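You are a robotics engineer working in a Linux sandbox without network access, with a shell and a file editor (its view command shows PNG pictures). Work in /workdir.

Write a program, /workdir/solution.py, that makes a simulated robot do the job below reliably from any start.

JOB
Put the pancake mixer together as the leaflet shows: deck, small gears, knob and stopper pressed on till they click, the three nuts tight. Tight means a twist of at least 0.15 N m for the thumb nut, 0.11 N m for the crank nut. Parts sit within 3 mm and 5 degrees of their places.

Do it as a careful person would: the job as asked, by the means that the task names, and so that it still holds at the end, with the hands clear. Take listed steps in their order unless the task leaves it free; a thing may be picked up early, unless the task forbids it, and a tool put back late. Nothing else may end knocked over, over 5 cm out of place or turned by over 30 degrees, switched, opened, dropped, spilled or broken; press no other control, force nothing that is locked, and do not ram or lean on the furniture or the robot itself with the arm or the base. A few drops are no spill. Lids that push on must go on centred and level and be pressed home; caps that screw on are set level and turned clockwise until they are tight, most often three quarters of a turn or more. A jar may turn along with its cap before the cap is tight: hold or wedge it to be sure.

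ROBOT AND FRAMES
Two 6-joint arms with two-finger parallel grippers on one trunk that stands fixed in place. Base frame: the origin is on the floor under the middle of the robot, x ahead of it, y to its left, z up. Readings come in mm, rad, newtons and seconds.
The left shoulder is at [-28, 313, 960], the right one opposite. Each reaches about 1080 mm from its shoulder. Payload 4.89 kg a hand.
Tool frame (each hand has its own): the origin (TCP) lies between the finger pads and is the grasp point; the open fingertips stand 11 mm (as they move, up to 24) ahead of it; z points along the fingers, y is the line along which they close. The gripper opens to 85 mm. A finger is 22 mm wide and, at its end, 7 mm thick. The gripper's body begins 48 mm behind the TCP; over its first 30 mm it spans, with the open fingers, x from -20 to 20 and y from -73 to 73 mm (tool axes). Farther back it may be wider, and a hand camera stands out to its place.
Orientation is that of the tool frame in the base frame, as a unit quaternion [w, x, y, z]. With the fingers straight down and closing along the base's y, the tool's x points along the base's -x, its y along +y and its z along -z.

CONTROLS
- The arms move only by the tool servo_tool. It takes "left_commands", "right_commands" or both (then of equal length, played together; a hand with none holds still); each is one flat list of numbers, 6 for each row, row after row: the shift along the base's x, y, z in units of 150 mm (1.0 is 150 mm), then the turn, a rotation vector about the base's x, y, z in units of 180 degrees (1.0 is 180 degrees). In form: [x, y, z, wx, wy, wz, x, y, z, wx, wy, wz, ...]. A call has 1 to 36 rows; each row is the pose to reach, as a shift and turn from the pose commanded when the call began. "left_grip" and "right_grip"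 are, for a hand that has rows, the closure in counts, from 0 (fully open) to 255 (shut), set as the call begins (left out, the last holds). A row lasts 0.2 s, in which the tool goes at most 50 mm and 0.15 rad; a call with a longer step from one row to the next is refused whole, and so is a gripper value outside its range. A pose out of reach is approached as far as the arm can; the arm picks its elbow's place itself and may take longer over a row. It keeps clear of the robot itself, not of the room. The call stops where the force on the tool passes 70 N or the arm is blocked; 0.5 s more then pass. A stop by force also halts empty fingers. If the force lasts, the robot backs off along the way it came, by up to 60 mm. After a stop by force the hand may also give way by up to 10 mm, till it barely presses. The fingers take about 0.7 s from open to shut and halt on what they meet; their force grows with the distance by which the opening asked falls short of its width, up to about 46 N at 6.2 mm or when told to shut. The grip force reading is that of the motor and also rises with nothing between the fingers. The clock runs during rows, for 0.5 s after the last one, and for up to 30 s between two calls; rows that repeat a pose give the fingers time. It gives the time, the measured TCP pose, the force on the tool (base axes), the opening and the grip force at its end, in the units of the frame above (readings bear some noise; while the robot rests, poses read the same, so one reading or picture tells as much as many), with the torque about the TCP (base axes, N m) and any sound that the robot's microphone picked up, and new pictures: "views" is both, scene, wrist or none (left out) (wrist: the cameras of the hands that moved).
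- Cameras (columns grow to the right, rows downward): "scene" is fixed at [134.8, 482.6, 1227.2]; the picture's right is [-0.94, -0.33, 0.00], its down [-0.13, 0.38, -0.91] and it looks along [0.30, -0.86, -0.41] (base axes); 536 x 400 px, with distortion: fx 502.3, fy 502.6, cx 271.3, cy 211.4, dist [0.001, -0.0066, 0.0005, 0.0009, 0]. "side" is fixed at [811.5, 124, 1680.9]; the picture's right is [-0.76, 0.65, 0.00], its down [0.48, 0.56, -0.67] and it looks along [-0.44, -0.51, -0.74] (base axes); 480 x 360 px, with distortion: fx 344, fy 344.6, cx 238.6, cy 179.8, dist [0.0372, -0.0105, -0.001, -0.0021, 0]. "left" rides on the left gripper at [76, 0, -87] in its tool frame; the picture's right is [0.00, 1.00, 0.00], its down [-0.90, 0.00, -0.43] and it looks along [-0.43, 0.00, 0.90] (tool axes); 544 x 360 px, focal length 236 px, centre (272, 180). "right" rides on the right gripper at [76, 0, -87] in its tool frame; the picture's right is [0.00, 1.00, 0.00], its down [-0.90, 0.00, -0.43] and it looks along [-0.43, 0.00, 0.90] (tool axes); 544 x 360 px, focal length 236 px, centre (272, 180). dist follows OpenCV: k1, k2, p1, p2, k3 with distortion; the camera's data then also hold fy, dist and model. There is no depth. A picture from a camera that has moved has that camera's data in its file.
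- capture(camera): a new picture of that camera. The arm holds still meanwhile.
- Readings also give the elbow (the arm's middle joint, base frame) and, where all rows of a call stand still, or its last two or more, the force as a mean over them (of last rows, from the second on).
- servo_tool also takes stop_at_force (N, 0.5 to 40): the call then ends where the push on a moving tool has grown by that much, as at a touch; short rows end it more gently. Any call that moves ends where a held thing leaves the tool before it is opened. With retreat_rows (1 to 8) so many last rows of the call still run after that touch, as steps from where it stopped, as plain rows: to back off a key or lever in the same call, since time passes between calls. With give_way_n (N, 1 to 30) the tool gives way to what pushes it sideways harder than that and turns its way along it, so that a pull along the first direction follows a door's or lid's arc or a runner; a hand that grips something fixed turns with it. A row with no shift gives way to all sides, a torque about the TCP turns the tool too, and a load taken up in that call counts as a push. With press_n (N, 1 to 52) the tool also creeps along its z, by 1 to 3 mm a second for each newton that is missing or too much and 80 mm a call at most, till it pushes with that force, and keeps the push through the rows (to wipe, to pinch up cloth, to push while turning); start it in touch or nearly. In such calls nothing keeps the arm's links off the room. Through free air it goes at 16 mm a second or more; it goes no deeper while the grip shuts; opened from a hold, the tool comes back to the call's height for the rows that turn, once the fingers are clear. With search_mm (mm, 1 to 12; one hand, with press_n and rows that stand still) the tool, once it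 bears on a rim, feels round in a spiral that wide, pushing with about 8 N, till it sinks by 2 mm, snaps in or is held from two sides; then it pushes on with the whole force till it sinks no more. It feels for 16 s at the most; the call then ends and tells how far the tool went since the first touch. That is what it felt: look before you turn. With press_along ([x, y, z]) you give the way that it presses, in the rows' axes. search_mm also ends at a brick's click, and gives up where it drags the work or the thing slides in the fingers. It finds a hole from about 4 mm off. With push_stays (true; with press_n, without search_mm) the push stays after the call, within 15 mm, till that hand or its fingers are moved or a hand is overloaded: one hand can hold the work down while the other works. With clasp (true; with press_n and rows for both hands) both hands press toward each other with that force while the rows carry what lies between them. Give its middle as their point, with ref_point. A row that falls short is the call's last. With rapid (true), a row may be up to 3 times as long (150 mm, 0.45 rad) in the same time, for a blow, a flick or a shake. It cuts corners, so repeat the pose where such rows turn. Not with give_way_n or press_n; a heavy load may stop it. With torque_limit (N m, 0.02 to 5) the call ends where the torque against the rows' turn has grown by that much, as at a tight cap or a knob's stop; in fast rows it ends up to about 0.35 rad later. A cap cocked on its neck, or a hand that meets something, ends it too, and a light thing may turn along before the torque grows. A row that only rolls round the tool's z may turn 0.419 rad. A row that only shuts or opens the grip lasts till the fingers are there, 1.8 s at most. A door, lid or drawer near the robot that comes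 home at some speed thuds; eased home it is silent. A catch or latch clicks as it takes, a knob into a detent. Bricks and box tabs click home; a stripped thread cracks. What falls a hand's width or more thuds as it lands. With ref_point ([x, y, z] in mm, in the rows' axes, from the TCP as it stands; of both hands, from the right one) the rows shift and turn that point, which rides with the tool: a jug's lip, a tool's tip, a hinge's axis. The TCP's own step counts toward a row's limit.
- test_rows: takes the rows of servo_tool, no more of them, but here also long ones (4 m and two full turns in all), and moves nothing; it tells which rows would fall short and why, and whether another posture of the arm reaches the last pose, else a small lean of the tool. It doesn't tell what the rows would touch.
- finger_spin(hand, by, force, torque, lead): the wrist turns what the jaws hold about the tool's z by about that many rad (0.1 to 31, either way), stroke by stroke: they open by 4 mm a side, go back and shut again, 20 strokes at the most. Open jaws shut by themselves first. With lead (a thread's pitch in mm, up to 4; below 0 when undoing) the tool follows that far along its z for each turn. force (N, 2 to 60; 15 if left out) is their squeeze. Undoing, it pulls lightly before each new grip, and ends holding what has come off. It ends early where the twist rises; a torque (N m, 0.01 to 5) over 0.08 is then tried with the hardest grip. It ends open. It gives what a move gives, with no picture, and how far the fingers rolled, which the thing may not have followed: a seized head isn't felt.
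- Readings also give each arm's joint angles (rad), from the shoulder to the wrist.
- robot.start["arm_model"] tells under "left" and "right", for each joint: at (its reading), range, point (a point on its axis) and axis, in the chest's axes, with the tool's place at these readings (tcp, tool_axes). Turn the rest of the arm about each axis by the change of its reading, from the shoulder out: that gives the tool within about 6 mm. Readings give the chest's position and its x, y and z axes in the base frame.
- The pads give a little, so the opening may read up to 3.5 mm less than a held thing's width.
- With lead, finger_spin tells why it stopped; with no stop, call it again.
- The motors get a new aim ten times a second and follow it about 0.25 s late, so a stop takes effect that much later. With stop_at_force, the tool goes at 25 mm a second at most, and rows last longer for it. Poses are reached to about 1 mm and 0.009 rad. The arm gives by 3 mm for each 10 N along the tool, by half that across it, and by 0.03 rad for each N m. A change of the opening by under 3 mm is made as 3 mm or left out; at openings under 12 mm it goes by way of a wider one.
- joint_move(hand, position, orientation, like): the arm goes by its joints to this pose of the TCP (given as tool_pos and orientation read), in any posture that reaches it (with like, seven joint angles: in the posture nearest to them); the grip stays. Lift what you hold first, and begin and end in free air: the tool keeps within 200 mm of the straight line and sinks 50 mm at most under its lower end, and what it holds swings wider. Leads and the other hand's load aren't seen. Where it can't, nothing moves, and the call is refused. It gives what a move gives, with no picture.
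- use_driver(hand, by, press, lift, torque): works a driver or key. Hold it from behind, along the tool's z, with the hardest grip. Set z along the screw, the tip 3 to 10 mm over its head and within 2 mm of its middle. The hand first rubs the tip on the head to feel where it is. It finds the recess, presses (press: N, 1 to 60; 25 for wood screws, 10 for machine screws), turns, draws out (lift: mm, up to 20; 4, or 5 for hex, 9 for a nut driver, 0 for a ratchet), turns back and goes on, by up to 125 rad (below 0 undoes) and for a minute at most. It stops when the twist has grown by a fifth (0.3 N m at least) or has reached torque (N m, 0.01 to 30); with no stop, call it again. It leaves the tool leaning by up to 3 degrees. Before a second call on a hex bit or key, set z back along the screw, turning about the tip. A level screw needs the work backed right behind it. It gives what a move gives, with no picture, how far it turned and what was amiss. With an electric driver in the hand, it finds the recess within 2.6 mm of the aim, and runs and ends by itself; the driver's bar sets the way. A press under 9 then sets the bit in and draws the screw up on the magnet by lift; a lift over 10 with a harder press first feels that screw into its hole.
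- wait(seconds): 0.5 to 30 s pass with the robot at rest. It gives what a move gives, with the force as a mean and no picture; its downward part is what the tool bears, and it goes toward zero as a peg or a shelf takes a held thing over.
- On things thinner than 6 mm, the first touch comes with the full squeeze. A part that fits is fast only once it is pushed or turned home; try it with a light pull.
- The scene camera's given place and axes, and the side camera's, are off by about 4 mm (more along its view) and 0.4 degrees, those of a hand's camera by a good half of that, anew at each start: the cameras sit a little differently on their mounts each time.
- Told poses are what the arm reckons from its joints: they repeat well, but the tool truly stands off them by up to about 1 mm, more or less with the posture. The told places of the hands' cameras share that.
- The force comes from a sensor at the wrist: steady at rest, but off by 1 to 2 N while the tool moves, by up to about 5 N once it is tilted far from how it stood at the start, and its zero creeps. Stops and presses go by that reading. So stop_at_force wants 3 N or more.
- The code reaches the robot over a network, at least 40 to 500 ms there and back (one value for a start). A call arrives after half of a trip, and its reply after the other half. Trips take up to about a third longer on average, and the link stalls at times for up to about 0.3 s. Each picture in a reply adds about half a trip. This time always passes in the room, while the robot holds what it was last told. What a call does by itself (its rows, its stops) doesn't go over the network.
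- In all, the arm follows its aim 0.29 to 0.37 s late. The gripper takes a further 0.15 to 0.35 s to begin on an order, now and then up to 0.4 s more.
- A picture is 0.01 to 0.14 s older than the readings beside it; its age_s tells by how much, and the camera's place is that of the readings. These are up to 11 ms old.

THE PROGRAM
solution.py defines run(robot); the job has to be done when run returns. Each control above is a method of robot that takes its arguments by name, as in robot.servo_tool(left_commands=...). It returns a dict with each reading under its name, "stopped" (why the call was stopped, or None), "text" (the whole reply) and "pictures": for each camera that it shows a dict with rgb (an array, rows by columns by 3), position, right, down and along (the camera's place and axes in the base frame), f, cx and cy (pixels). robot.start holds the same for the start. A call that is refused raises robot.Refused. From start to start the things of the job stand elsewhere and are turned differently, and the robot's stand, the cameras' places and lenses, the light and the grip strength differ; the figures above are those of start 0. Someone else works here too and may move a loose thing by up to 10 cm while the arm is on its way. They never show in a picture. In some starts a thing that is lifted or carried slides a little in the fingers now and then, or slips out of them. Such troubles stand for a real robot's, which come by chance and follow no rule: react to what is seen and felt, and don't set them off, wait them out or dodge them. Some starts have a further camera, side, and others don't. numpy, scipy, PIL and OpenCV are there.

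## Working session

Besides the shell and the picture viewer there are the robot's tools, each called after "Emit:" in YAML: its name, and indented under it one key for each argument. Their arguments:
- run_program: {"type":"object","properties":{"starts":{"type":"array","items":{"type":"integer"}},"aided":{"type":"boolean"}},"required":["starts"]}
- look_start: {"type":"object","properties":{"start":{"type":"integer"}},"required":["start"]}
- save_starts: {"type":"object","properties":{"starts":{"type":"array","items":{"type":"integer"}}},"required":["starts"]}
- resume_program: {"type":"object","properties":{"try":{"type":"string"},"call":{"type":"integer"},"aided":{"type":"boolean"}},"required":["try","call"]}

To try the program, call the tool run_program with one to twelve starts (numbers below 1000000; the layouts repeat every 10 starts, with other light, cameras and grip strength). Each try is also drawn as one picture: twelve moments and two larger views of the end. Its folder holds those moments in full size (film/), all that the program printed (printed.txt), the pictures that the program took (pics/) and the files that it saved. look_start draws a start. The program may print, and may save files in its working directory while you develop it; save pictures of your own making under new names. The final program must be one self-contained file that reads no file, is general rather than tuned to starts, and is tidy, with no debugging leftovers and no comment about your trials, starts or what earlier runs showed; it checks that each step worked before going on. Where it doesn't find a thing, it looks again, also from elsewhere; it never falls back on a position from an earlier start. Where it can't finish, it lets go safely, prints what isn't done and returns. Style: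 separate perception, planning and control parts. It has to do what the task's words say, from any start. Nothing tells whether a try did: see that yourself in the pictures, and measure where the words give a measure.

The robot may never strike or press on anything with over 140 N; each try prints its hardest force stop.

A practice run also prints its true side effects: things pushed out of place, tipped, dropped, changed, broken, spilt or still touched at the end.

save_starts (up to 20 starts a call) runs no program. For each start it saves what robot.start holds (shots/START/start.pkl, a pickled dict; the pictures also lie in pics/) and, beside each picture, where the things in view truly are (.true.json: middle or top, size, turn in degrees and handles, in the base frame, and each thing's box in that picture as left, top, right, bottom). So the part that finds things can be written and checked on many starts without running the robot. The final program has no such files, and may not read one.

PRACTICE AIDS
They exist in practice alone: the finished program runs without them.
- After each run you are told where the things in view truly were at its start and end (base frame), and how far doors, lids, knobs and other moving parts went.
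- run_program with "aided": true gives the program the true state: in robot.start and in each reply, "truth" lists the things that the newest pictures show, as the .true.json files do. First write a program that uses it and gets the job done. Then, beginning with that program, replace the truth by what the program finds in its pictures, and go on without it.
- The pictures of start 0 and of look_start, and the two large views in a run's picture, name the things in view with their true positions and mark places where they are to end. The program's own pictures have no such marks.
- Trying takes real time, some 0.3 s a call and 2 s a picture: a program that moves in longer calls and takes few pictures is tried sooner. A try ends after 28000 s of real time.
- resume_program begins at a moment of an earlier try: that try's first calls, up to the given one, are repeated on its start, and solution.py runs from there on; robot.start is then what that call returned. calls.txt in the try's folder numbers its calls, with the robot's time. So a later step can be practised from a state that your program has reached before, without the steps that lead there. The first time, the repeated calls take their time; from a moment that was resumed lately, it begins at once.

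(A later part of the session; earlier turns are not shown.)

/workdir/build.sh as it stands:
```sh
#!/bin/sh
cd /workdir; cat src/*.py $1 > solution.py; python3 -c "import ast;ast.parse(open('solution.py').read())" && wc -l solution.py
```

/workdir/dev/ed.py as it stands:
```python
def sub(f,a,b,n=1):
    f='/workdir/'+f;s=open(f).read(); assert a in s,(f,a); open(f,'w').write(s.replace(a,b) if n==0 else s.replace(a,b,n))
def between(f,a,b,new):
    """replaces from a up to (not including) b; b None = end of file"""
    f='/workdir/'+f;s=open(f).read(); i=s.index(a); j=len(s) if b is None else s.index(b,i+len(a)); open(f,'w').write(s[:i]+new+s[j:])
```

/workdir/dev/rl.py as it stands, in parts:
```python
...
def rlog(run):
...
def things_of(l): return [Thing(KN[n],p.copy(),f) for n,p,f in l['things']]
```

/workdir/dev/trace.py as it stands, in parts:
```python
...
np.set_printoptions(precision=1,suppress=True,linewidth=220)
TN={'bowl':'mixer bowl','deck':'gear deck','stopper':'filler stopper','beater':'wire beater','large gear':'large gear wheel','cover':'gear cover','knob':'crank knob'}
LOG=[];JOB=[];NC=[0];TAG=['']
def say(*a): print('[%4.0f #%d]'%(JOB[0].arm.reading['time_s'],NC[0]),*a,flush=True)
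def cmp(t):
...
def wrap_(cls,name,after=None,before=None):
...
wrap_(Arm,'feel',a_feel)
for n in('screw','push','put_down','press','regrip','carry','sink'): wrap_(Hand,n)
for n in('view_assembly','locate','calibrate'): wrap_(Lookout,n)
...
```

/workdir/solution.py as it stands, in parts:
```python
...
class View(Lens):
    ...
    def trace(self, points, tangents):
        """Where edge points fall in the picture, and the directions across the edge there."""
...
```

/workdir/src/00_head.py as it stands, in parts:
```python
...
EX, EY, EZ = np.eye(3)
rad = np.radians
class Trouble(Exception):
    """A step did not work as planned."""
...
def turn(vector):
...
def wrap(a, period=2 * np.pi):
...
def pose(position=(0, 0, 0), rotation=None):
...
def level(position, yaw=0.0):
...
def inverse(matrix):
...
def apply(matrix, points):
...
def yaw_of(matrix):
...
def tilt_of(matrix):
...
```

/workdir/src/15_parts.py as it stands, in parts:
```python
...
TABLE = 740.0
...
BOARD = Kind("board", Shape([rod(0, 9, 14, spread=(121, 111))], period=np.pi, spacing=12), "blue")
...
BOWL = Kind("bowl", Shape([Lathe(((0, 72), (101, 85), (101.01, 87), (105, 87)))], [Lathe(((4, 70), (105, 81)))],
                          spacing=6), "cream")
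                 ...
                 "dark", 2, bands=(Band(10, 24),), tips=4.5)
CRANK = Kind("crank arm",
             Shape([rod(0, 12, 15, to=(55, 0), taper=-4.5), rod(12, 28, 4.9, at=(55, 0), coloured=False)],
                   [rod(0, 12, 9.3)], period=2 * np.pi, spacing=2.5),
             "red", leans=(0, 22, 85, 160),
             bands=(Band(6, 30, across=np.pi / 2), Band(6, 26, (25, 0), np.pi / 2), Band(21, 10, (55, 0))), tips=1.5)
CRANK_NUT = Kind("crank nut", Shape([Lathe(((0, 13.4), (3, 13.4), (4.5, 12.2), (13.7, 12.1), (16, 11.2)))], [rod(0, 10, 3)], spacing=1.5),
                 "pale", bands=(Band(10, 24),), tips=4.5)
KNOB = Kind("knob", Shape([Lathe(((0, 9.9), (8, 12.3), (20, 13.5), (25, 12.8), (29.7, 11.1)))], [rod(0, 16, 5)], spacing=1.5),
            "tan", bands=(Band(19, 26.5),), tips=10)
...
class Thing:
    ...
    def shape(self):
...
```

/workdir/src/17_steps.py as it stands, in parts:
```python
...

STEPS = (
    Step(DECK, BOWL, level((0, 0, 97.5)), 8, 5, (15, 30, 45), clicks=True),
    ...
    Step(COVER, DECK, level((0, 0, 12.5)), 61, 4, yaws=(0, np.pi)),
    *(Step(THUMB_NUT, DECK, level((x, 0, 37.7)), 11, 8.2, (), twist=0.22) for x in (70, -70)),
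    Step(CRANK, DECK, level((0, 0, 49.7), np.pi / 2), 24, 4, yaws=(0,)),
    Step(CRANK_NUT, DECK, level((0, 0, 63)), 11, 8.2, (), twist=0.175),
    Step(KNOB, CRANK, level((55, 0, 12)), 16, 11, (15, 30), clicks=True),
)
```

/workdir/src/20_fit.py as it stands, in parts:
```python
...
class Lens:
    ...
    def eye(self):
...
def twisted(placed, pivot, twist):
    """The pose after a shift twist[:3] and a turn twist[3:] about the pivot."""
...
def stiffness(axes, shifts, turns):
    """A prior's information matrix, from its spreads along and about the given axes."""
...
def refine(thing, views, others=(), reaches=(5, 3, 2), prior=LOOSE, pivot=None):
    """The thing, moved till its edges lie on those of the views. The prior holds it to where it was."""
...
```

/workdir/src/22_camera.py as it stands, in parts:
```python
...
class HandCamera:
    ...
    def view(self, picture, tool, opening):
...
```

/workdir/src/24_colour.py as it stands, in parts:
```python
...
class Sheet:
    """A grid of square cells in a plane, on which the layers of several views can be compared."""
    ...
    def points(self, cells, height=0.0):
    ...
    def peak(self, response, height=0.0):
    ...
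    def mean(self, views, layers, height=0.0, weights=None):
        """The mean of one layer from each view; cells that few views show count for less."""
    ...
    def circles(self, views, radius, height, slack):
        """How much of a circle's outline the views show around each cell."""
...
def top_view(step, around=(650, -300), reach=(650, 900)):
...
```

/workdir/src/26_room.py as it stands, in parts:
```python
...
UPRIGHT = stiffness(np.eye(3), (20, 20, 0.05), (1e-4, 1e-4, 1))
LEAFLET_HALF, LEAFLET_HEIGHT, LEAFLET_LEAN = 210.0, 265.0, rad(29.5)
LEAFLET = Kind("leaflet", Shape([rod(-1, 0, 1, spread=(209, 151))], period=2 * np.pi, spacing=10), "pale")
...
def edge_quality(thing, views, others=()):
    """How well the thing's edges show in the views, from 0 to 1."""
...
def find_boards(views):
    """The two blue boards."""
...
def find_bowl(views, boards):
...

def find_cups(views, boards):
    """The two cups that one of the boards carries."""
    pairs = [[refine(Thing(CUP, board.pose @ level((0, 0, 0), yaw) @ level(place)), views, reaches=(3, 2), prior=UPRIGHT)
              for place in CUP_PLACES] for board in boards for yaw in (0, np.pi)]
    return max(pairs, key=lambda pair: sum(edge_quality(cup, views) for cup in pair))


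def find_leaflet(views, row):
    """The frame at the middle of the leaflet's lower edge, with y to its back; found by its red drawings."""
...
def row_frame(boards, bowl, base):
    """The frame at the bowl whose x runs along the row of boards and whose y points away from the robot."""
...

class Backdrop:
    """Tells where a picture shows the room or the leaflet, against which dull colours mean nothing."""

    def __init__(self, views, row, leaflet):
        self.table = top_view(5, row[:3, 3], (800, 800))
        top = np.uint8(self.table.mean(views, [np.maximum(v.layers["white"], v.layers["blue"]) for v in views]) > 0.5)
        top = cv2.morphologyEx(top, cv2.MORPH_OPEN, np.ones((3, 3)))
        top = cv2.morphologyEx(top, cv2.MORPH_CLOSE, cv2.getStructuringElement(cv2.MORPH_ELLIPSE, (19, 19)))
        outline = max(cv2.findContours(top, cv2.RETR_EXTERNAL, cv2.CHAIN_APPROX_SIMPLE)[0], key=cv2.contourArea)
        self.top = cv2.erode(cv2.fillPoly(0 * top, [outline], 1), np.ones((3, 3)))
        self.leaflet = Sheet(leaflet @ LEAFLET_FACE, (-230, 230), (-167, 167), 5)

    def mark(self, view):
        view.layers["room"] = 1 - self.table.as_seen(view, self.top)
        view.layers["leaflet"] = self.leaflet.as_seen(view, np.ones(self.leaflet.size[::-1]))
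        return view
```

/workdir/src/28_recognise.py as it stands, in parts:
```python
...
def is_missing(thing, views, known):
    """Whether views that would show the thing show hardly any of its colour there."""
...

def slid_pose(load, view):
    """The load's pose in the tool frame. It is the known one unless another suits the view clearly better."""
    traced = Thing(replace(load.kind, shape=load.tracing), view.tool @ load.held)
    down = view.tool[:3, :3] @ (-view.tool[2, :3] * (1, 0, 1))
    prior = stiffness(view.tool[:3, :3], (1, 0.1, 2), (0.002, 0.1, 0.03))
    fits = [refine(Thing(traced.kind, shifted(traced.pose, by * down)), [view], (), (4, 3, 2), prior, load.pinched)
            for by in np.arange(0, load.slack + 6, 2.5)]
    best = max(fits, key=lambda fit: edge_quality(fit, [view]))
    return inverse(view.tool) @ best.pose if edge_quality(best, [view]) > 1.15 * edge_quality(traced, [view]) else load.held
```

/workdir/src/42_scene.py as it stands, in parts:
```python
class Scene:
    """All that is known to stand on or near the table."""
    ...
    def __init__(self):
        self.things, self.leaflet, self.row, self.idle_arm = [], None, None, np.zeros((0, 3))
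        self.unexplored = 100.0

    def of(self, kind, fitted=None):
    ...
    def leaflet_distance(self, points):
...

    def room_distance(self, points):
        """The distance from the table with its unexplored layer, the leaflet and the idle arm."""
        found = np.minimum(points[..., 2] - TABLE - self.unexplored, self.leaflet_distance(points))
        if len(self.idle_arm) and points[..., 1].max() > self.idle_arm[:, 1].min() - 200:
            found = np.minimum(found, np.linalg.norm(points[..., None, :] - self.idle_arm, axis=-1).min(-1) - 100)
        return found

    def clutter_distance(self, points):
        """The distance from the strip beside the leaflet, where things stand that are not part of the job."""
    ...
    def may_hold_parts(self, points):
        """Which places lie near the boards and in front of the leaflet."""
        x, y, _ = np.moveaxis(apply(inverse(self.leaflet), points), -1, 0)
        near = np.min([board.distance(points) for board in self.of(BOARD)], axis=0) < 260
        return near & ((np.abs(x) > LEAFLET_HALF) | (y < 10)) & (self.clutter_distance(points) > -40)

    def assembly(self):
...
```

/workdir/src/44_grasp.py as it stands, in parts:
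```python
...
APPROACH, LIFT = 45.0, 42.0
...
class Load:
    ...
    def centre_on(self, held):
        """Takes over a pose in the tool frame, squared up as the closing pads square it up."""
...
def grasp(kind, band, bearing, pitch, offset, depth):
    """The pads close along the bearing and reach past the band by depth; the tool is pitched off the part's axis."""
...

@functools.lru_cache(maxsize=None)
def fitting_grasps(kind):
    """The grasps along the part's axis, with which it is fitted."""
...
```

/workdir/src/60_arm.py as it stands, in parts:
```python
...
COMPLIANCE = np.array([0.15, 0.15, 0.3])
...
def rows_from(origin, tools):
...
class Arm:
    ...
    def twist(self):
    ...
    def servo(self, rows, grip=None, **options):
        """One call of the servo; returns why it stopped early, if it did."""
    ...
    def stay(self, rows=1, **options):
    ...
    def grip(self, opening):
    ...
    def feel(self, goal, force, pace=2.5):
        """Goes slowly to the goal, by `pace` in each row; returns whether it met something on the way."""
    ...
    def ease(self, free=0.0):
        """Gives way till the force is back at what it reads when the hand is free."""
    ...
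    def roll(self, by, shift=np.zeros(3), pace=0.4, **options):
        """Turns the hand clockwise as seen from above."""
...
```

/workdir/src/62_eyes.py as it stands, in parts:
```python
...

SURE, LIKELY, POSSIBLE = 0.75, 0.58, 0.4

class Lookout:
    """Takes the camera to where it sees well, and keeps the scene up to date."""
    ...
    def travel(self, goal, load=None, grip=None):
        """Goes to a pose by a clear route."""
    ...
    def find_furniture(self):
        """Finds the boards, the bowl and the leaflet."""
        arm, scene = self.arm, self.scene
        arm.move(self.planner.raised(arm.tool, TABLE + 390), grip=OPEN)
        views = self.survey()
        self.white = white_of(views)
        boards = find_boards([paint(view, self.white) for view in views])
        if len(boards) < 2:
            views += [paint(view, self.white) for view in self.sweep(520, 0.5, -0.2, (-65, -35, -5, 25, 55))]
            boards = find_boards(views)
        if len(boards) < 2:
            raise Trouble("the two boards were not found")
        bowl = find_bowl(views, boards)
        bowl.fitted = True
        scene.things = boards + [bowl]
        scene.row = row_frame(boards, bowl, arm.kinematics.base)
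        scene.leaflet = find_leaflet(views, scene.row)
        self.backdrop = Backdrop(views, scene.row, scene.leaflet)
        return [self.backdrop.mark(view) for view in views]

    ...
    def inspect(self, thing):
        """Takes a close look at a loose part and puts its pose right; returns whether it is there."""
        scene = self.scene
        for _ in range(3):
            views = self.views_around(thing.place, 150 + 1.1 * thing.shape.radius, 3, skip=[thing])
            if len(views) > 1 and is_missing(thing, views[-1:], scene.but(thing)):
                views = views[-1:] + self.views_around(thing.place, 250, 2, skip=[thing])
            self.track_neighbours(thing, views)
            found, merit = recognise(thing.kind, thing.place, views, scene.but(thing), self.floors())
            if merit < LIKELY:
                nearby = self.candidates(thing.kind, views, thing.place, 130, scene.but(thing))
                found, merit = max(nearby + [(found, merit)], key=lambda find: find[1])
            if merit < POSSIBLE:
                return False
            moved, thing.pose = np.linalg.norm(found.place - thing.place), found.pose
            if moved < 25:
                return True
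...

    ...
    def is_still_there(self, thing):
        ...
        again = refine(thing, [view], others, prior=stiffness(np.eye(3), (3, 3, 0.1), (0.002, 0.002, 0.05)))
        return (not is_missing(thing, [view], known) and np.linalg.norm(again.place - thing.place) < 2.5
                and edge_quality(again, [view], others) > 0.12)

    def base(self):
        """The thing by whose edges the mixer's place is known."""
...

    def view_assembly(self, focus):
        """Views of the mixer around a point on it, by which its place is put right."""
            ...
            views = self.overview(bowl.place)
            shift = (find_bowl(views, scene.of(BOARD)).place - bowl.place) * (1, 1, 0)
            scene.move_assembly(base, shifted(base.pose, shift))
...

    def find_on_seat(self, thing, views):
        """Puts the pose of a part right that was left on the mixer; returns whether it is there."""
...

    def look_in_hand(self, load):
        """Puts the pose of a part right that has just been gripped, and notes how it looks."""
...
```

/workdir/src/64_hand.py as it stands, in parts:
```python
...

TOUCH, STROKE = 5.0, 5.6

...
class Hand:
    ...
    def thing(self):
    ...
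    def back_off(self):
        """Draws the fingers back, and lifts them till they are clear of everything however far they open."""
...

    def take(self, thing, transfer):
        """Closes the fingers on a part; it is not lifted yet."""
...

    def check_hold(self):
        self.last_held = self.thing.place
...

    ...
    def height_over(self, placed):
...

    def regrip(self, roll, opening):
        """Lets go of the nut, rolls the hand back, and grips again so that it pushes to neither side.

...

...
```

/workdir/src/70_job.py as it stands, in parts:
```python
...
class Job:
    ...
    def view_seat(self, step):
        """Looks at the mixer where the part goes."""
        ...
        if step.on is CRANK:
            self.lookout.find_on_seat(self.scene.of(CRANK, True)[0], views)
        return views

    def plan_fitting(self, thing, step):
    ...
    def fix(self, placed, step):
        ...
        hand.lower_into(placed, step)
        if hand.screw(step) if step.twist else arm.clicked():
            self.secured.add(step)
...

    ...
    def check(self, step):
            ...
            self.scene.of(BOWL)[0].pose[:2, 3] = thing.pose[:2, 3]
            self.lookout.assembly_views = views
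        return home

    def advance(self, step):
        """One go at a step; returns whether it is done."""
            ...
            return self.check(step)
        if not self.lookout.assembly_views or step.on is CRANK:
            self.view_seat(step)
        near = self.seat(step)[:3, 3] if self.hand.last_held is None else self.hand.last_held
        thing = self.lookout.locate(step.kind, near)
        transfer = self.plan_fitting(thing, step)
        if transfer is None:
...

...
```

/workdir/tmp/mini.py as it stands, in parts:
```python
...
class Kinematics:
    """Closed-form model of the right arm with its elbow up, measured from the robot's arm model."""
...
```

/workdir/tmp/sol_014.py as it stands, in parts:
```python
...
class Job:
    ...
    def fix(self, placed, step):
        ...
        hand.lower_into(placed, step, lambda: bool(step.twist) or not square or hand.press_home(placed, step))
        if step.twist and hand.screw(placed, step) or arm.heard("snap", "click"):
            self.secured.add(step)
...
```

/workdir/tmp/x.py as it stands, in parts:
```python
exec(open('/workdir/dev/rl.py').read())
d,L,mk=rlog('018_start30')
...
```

```bash
cd /workdir; cat > tmp/e.py <<'E'
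exec(open('/workdir/dev/ed.py').read())
# wall
sub('src/26_room.py','''class Backdrop:''','''def find_wall(views, row):
    """A frame on the wall at the table's right end, with x into the wall; found by the table's left edge."""
    best = (-np.inf, None)
    for yaw in yaw_of(row) + rad(np.arange(-9, 10)):
        sheet = Sheet(level(np.r_[row[:2, 3], TABLE], yaw), (-680, -460), (-100, 260), 3)
        shade = sheet.mean(views, [view.image.min(-1) for view in views]).mean(0)
        rise = shade[2:] - shade[:-2]
        best = max(best, (rise.max(), level(sheet.points((rise.argmax() + 1, 0)), yaw)), key=lambda entry: entry[0])
    return best[1] @ level((TABLE_LENGTH, 0, 0))


class Backdrop:''')
sub('src/26_room.py','''LEAFLET_HALF, LEAFLET_HEIGHT''','''TABLE_LENGTH = 1200.0
LEAFLET_HALF, LEAFLET_HEIGHT''')
sub('src/26_room.py','''def find_cups(''','''def find_rim(views, around):
    """The middle of the mixer's round top."""
    sheet = top_view(3, around, (260, 260))
    return sheet.peak(sheet.circles(views, 87, 107, 3))[0]


def find_cups(''')
sub('src/42_scene.py','''self.things, self.leaflet, self.row, self.idle_arm = [], None, None, np.zeros((0, 3))
        self.unexplored = 100.0''','''self.things, self.leaflet, self.wall, self.row = [], None, None, None
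        self.idle_arm, self.unexplored = np.zeros((0, 3)), 100.0''')
sub('src/42_scene.py','''    def room_distance(self, points):
        """The distance from the table with its unexplored layer, the leaflet and the idle arm."""
        found = np.minimum(points[..., 2] - TABLE - self.unexplored, self.leaflet_distance(points))''','''    def wall_distance(self, points):
        if self.wall is None:
            return np.full(points.shape[:-1], np.inf)
        return (self.wall[:3, 3] - points) @ self.wall[:3, 0] - 12

    def room_distance(self, points):
        """The distance from the table with its unexplored layer, the leaflet, the wall and the idle arm."""
        found = np.min([points[..., 2] - TABLE - self.unexplored, self.leaflet_distance(points), self.wall_distance(points)], 0)''')
sub('src/42_scene.py','''        return near & ((np.abs(x) > LEAFLET_HALF) | (y < 10)) & (self.clutter_distance(points) > -40)''',
'''        clear = (self.clutter_distance(points) > 5) & (self.wall_distance(points) > 25)
        return near & clear & ((np.abs(x) > LEAFLET_HALF) | (y < 10))''')
sub('src/42_scene.py','"""Which places lie near the boards and in front of the leaflet."""','"""Which places lie near the boards, in front of the leaflet and off the wall."""')
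sub('src/62_eyes.py','''        scene.leaflet = find_leaflet(views, scene.row)
''','''        scene.leaflet, scene.wall = find_leaflet(views, scene.row), find_wall(views, scene.row)
''')
sub('src/62_eyes.py','(-65, -35, -5, 25, 55)','(-45, -20, 5, 30, 55)')
sub('src/62_eyes.py','''            shift = (find_bowl(views, scene.of(BOARD)).place - bowl.place) * (1, 1, 0)''','''            shift = (find_rim(views, bowl.place) - bowl.place) * (1, 1, 0)''')
sub('src/62_eyes.py','''        return (not is_missing(thing, [view], known) and np.linalg.norm(again.place - thing.place) < 2.5
                and edge_quality(again, [view], others) > 0.12)''','''        needed = 0.4 if is_missing(thing, [view], known) else 0.12
        return np.linalg.norm(again.place - thing.place) < 3 and edge_quality(again, [view], others) > needed''')
sub('src/62_eyes.py','''            if merit < POSSIBLE:
                return False''','''            if merit < PLAUSIBLE:
                return False''')
sub('src/62_eyes.py','SURE, LIKELY, POSSIBLE = 0.75, 0.58, 0.4','SURE, LIKELY, PLAUSIBLE, POSSIBLE = 0.75, 0.58, 0.48, 0.4')
sub('src/62_eyes.py','''    def look_in_hand(''','''    def find_crank(self, views):
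        """Puts the pose of the crank right, which turns freely round the post; its knob goes with it."""
        crank, knobs = self.scene.of(CRANK, True)[0], self.scene.of(KNOB, True)
        others = [other for other in self.scene.assembly() if other.kind not in (BOWL, CRANK, KNOB)]
        turned = [Thing(CRANK, self.base().pose @ level((0, 0, 0), yaw) @ CRANK_UNDER_NUT) for yaw in rad(np.arange(0, 360, 3))]
        prior = stiffness(np.eye(3), (0.3, 0.3, 0.3), (0.005, 0.005, 0.2))
        fits = [refine(guess, views, others + riding_on(guess, crank, knobs), (3, 2), prior, np.zeros(3))
                for guess in sorted(turned, key=lambda guess: -edge_quality(guess, views, others))[:4]]
        best = max(fits, key=lambda fit: edge_quality(fit, views, others + riding_on(fit, crank, knobs)))
        if edge_quality(best, views, others + riding_on(best, crank, knobs)) < 0.25:
            raise Trouble("the crank arm was not made out")
        for knob, moved in zip(knobs, riding_on(best, crank, knobs)):
            knob.pose = moved.pose
        crank.pose = best.pose

    def look_in_hand(''')
sub('src/28_recognise.py','''def slid_pose(''','''def riding_on(moved, carrier, things):
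    """The things as they stand when their carrier has moved."""
    return [Thing(thing.kind, moved.pose @ inverse(carrier.pose) @ thing.pose) for thing in things]


def slid_pose(''')
sub('src/17_steps.py','''STEPS = (''','''CRANK_BEARING = np.pi / 2
CRANK_UNDER_NUT = pose((0, 0, 51.3), turn(EY * rad(2)))
STEPS = (''')
sub('src/17_steps.py','level((0, 0, 49.7), np.pi / 2)','level((0, 0, 49.7), CRANK_BEARING)')
sub('src/17_steps.py','twist=0.22','twist=0.23');sub('src/17_steps.py','twist=0.175','twist=0.19')
sub('src/17_steps.py','16, 11, (15, 30), clicks','16, 11, (15, 30, 45), clicks')
# hand
between('src/64_hand.py','    def take(self, thing, transfer):','    def check_hold(','''    def close_on(self, thing, transfer):
        """Closes the fingers on a part."""
        arm, load = self.arm, transfer.load
        tool = thing.pose @ inverse(load.held)
        self.lookout.travel(tool @ pose((0, 0, -APPROACH)), grip=transfer.opening)
        if not self.lookout.is_still_there(thing):
            raise Trouble(f"the {thing.kind.name} is no longer where it was seen")
        blocked = arm.feel(tool @ pose((0, 0, -6)), 6, pace=5) or arm.feel(tool, 6, pace=2)
        if blocked and np.linalg.norm((arm.tool - tool)[:3, 3]) > 2.5:
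            self.back_off()
            raise Trouble(f"the fingers met something beside the {thing.kind.name}")
        arm.grip(0)
        if abs(arm.opening - load.band.width) > 4.5:
            arm.grip(transfer.opening)
            self.back_off()
            raise Trouble(f"the fingers did not get hold of the {thing.kind.name}")

    def take(self, thing, transfer):
        """Makes a part the hand's load; it is not lifted yet."""
        self.close_on(thing, transfer)
        transfer.load.centre_on(inverse(self.arm.tool) @ thing.pose)
        self.lookout.look_in_hand(transfer.load)
        self.load, self.taken_from = transfer.load, thing.pose
        self.scene.things.remove(thing)

    def swing(self, handle, transfer, pivot, by):
        """Takes a handle round an upright axis."""
        self.close_on(handle, transfer)
        origin, shares = self.arm.tool, np.linspace(0, 1, int(abs(by) / 0.1) + 3)[1:]
        tools = [twisted(origin, pivot, np.r_[0, 0, 0, share * by * EZ]) for share in shares]
        self.arm.servo(rows_from(origin, tools), stop_at_force=8)
        self.arm.grip(transfer.opening)
        self.back_off()

''')
between('src/64_hand.py','    def regrip(',None,'''    def regrip(self, height):
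        """Lets go of the nut, rolls the hand back at the height and grips again; returns the twist read in between."""
        arm = self.arm
        arm.grip(self.load.band.width + 9)
        arm.roll(-STROKE / 2 - arm.kinematics.roll(arm.tool), (height - arm.tool[2, 3]) * EZ)
        idle = arm.twist
        arm.stay(3)
        idle = (idle + 2 * arm.twist) / 3
        arm.grip(0)
        self.check_hold()
        return idle

    def stroke(self, pace, idle):
        """Turns the nut on by one stroke; returns whether it began to resist.

        The mean of the forces at two opposite rolls tells how far the hand is off the nut's axis.
        """
        arm, first = self.arm, self.arm.force
        if arm.roll(np.pi, -1.3 * PITCH * EZ, pace, torque_limit=RESISTING) or arm.twist - idle > RESISTING:
            return True
        aside = COMPLIANCE * (first + arm.force) / 2 * (1, 1, 0)
        return bool(arm.roll(STROKE - np.pi, aside - 0.4 * PITCH * EZ, pace, torque_limit=RESISTING))

    def tighten(self, twist, idle):
        """Turns the nut by small steps; returns whether it has twice stood the twist."""
        arm, twists = self.arm, [0.0]
        while sorted(twists + [0.0])[-2] < twist and len(twists) < (20 if max(twists) > 0.08 else 7):
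            arm.roll(0.11 if twists[-1] < 0.1 else 0.06, pace=0.06, press_n=10)
            twists.append(arm.twist - idle)
        arm.ease()
        return sorted(twists)[-2] >= twist

    def screw(self, placed, step):
        """Runs the nut down its thread, the last turns slowly, and tightens it; returns whether the twist was reached."""
        left = max(self.height_over(placed), 0)
        lowest = self.arm.tool[2, 3] - left
        for _ in range(13):
            resists = self.stroke(0.4 if left > 1.6 else 0.15, self.regrip(lowest + left))
            left = max(left - PITCH * (self.arm.kinematics.roll(self.arm.tool) + STROKE / 2) / (2 * np.pi), 0)
            if resists and self.tighten(step.twist, self.regrip(lowest + left)):
                return True
        return False
''')
sub('src/64_hand.py','TOUCH, STROKE = 5.0, 5.6','TOUCH, RESISTING = 5.0, 0.12\nSTROKE, PITCH = 5.6, 1.0')
# job
sub('src/70_job.py','hand.screw(step)','hand.screw(placed, step)')
sub('src/70_job.py','''            self.lookout.find_on_seat(self.scene.of(CRANK, True)[0], views)
        return views
''','''            self.lookout.find_crank(views)
        return views

    def set_crank(self, step):
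        """Turns the crank, by its pin or its knob, till it points away from the stopper."""
        crank, deck = self.scene.of(CRANK, True)[0], self.lookout.base()
        for _ in range(4):
            askew = wrap(yaw_of(deck.pose) + CRANK_BEARING - yaw_of(crank.pose))
            if abs(askew) < rad(2):
                return
            handle, by = self.begun.get(step, crank), np.clip(askew, -1.6, 1.6)
            goal = twisted(handle.pose, deck.pose[:3, 3], np.r_[0, 0, 0, by * EZ])
            transfer = self.grasps.transfer(handle, pin_grasps() if handle is crank else fitting_grasps(KNOB), [goal])
            if transfer is None:
                raise Trouble("there is no room to turn the crank")
            self.lookout.assembly_views = []
            self.hand.swing(handle, transfer, deck.pose[:3, 3], by)
            self.view_seat(step)
        raise Trouble("the crank does not stay where it is turned")
''')
sub('src/70_job.py','''            self.lookout.assembly_views = views
        return home''','''            self.lookout.assembly_views = views
        if home and step.on is CRANK:
            self.set_crank(step)
        return home''')
sub('src/70_job.py','''        if not self.lookout.assembly_views or step.on is CRANK:
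            self.view_seat(step)
''','''        if not self.lookout.assembly_views or step.on is CRANK:
            self.view_seat(step)
        if step.on is CRANK:
            self.set_crank(step)
''')
sub('src/44_grasp.py','''@functools.lru_cache(maxsize=None)
def all_grasps''','''def pin_grasps():
    """The grasps from above on the crank's pin."""
    return [grasp(CRANK, CRANK.bands[2], bearing, 0.0, 0.0, 5.0) for bearing in (np.pi / 2, -np.pi / 2)]


@functools.lru_cache(maxsize=None)
def all_grasps''')
E
python3 tmp/e.py; cat > dev/t24.py <<'E'
exec(open('/workdir/dev/rl.py').read())
class A: pass
for s in range(10):
    d,L,vs,cam=load(s,only=('survey',));vs=[v for v in vs if v is not None]
    boards=find_boards(vs);bowl=find_bowl(vs,boards);row=row_frame(boards,bowl,Kinematics(d['start']).base)
    t0=time.time();w=inverse(row)@find_wall(vs,row);print(s,'wall x at y=0: %.0f yaw %.0f'%(w[:2,3]@w[:2,0]/w[0,0],np.degrees(yaw_of(w))),'%.1f'%(time.time()-t0))
for run in ('018_start47','018_start34','018_start31','018_start33','018_start38'):
    d,L,mk=rlog(run);groups=[]
    for i,l in enumerate(L):
        if l['name']=='view_assembly':
            if groups and groups[-1][-1]==i-1: groups[-1].append(i)
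            else: groups.append([i])
    seen=0
    for g in groups:
        if len(g)>6:
            vs=[mk(L[i]) for i in g[3:7]];b=[t for t in things_of(L[g[0]]) if t.kind is BOWL][0]
            print(run,L[g[0]]['n'],'rim err',find_rim(vs,b.place)[:2]-[u['centre'][:2] for u in L[g[3]]['truth'] if u['name']=='mixer bowl'][0])
        T=things_of(L[min(g[-1]+1,len(L)-1)]);tr=[u for u in L[g[-1]]['truth'] if u['name']=='crank arm']
        if any(t.kind is CRANK_NUT and t.fitted for t in T) and tr and seen<4:
            seen+=1;sc=Scene();sc.things=T;p=A();p.scene=sc;lo=Lookout(None,p);vs=[mk(L[i]) for i in g[-3:]];t0=time.time()
            try: lo.find_crank(vs)
            except Trouble as e: print(e)
            c=sc.of(CRANK,True)[0];o=inverse(lo.base().pose)@c.pose
            print(run,L[g[0]]['n'],'crank yaw %.1f true %d tilt %.1f'%(np.degrees(yaw_of(c.pose)),tr[0]['yaw'],np.degrees(tilt_of(c.pose))),o[:3,3],tr[0]['centre']-apply(c.pose,c.shape.middle),'q %.2f'%edge_quality(c,vs,[t for t in sc.assembly() if t.kind not in(BOWL,CRANK)]),len(sc.of(KNOB,True)),'%.1fs'%(time.time()-t0))
E
OMP_NUM_THREADS=1 python3 dev/t24.py
```

```text
0 wall x at y=0: 664 yaw 2 1.6
1 wall x at y=0: 633 yaw 4 1.6
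2 wall x at y=0: 652 yaw 1 1.6
3 wall x at y=0: 629 yaw 3 1.5
4 wall x at y=0: 636 yaw 4 1.6
5 wall x at y=0: 639 yaw -4 1.6
6 wall x at y=0: 616 yaw 0 1.5
7 wall x at y=0: 658 yaw -1 1.5
8 wall x at y=0: 639 yaw 5 1.5
9 wall x at y=0: 631 yaw 0 1.6
018_start47 465 rim err [ 2.49 -1.01]
018_start47 753 crank yaw -7.5 true -7 tilt 2.1 [-0.32 -0.35 51.27] [-0.18 -0.8   0.13] q 0.50 0 1.9s
018_start47 919 crank yaw -14.2 true -14 tilt 2.3 [ 0.23  0.14 51.17] [-0.08 -0.31  0.32] q 0.55 0 1.9s
018_start47 1000 crank yaw -13.9 true -14 tilt 2.3 [ 0.2   0.18 50.93] [-0.25 -0.29  0.58] q 0.51 0 1.8s
018_start47 1048 crank yaw -14.2 true -14 tilt 2.2 [ 0.02  0.29 51.22] [-0.22 -0.25  0.23] q 0.51 0 1.7s
018_start34 840 rim err [-3.44 -0.71]
018_start34 840 crank yaw -143.2 true -144 tilt 2.5 [ 0.23  0.18 50.83] [ 0.04  0.32 -0.27] q 0.53 0 1.8s
018_start34 914 crank yaw 171.0 true 171 tilt 2.0 [ 0.3  -0.32 51.35] [ 0.1   0.07 -0.01] q 0.64 0 1.8s
018_start34 947 crank yaw 170.8 true 171 tilt 2.2 [ 0.47 -0.41 50.99] [-0.04  0.04  0.42] q 0.65 0 1.9s
018_start34 973 crank yaw 170.8 true 171 tilt 2.0 [ 0.43 -0.4  51.17] [-0.    0.08  0.19] q 0.64 0 1.7s
018_start31 711 crank yaw 146.7 true 146 tilt 2.7 [ 0.14 -0.04 50.71] [-0.21  0.37  0.03] q 0.60 0 1.7s
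018_start31 763 crank yaw 146.2 true 146 tilt 2.0 [-0.05 -0.37 51.21] [0.51 0.28 0.2 ] q 0.58 0 1.7s
018_start31 796 crank yaw 146.3 true 146 tilt 1.9 [-0.03 -0.33 51.21] [0.36 0.36 0.17] q 0.61 0 1.7s
018_start31 822 crank yaw 146.2 true 146 tilt 1.9 [-0.05 -0.4  51.28] [0.36 0.3  0.1 ] q 0.60 0 1.8s
018_start33 619 crank yaw 10.0 true 10 tilt 2.2 [ 0.13 -0.13 51.11] [0.09 0.01 0.36] q 0.55 0 1.8s
018_start33 651 crank yaw 9.7 true 10 tilt 2.2 [-0.04 -0.17 51.08] [ 0.02 -0.33  0.37] q 0.56 0 1.7s
018_start33 677 crank yaw 9.8 true 10 tilt 2.2 [ 0.06 -0.02 51.11] [ 0.12 -0.12  0.35] q 0.56 0 1.7s
018_start33 727 crank yaw -2.1 true -2 tilt 2.5 [ 0.64  0.07 51.08] [ 0.24 -0.61  0.51] q 0.60 0 1.7s
018_start38 812 crank yaw -164.9 true -165 tilt 2.2 [-0.47 -0.27 51.1 ] [0.18 0.16 0.34] q 0.50 0 1.9s
018_start38 856 crank yaw 174.4 true 174 tilt 2.1 [-0.06 -0.25 50.91] [-0.11 -0.54  0.52] q 0.59 0 1.7s
018_start38 923 crank yaw 174.2 true 174 tilt 2.1 [-0.04 -0.05 51.04] [-0.15 -0.56  0.39] q 0.54 0 1.7s
018_start38 939 crank yaw 173.9 true 174 tilt 2.1 [-0.29  0.09 51.12] [-0.03 -0.31  0.3 ] q 0.51 0 1.7s
```

```bash
cd /workdir; cat > tmp/e.py <<'E'
exec(open('/workdir/dev/ed.py').read())
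sub('dev/trace.py',"for n in('screw','push','put_down','press','regrip','carry','sink'): wrap_(Hand,n)","""for n in('screw','push','put_down','press','regrip','carry','sink','stroke','tighten'): wrap_(Hand,n)
wrap_(Hand,'swing',None,lambda s,h,tr,p,by:say('swing',h.kind.name,'%.1f'%np.degrees(by)))
wrap_(Lookout,'find_crank',lambda s,r,v:say('crank',cmp(s.scene.of(CRANK,True)[0]),'in deck %.1f'%np.degrees(yaw_of(inverse(s.base().pose)@s.scene.of(CRANK,True)[0].pose))))""")
E
python3 tmp/e.py; ./build.sh dev/trace.py; python3 -c "import ast;ast.parse(open('solution.py').read())"
```

```text
2434 solution.py
```

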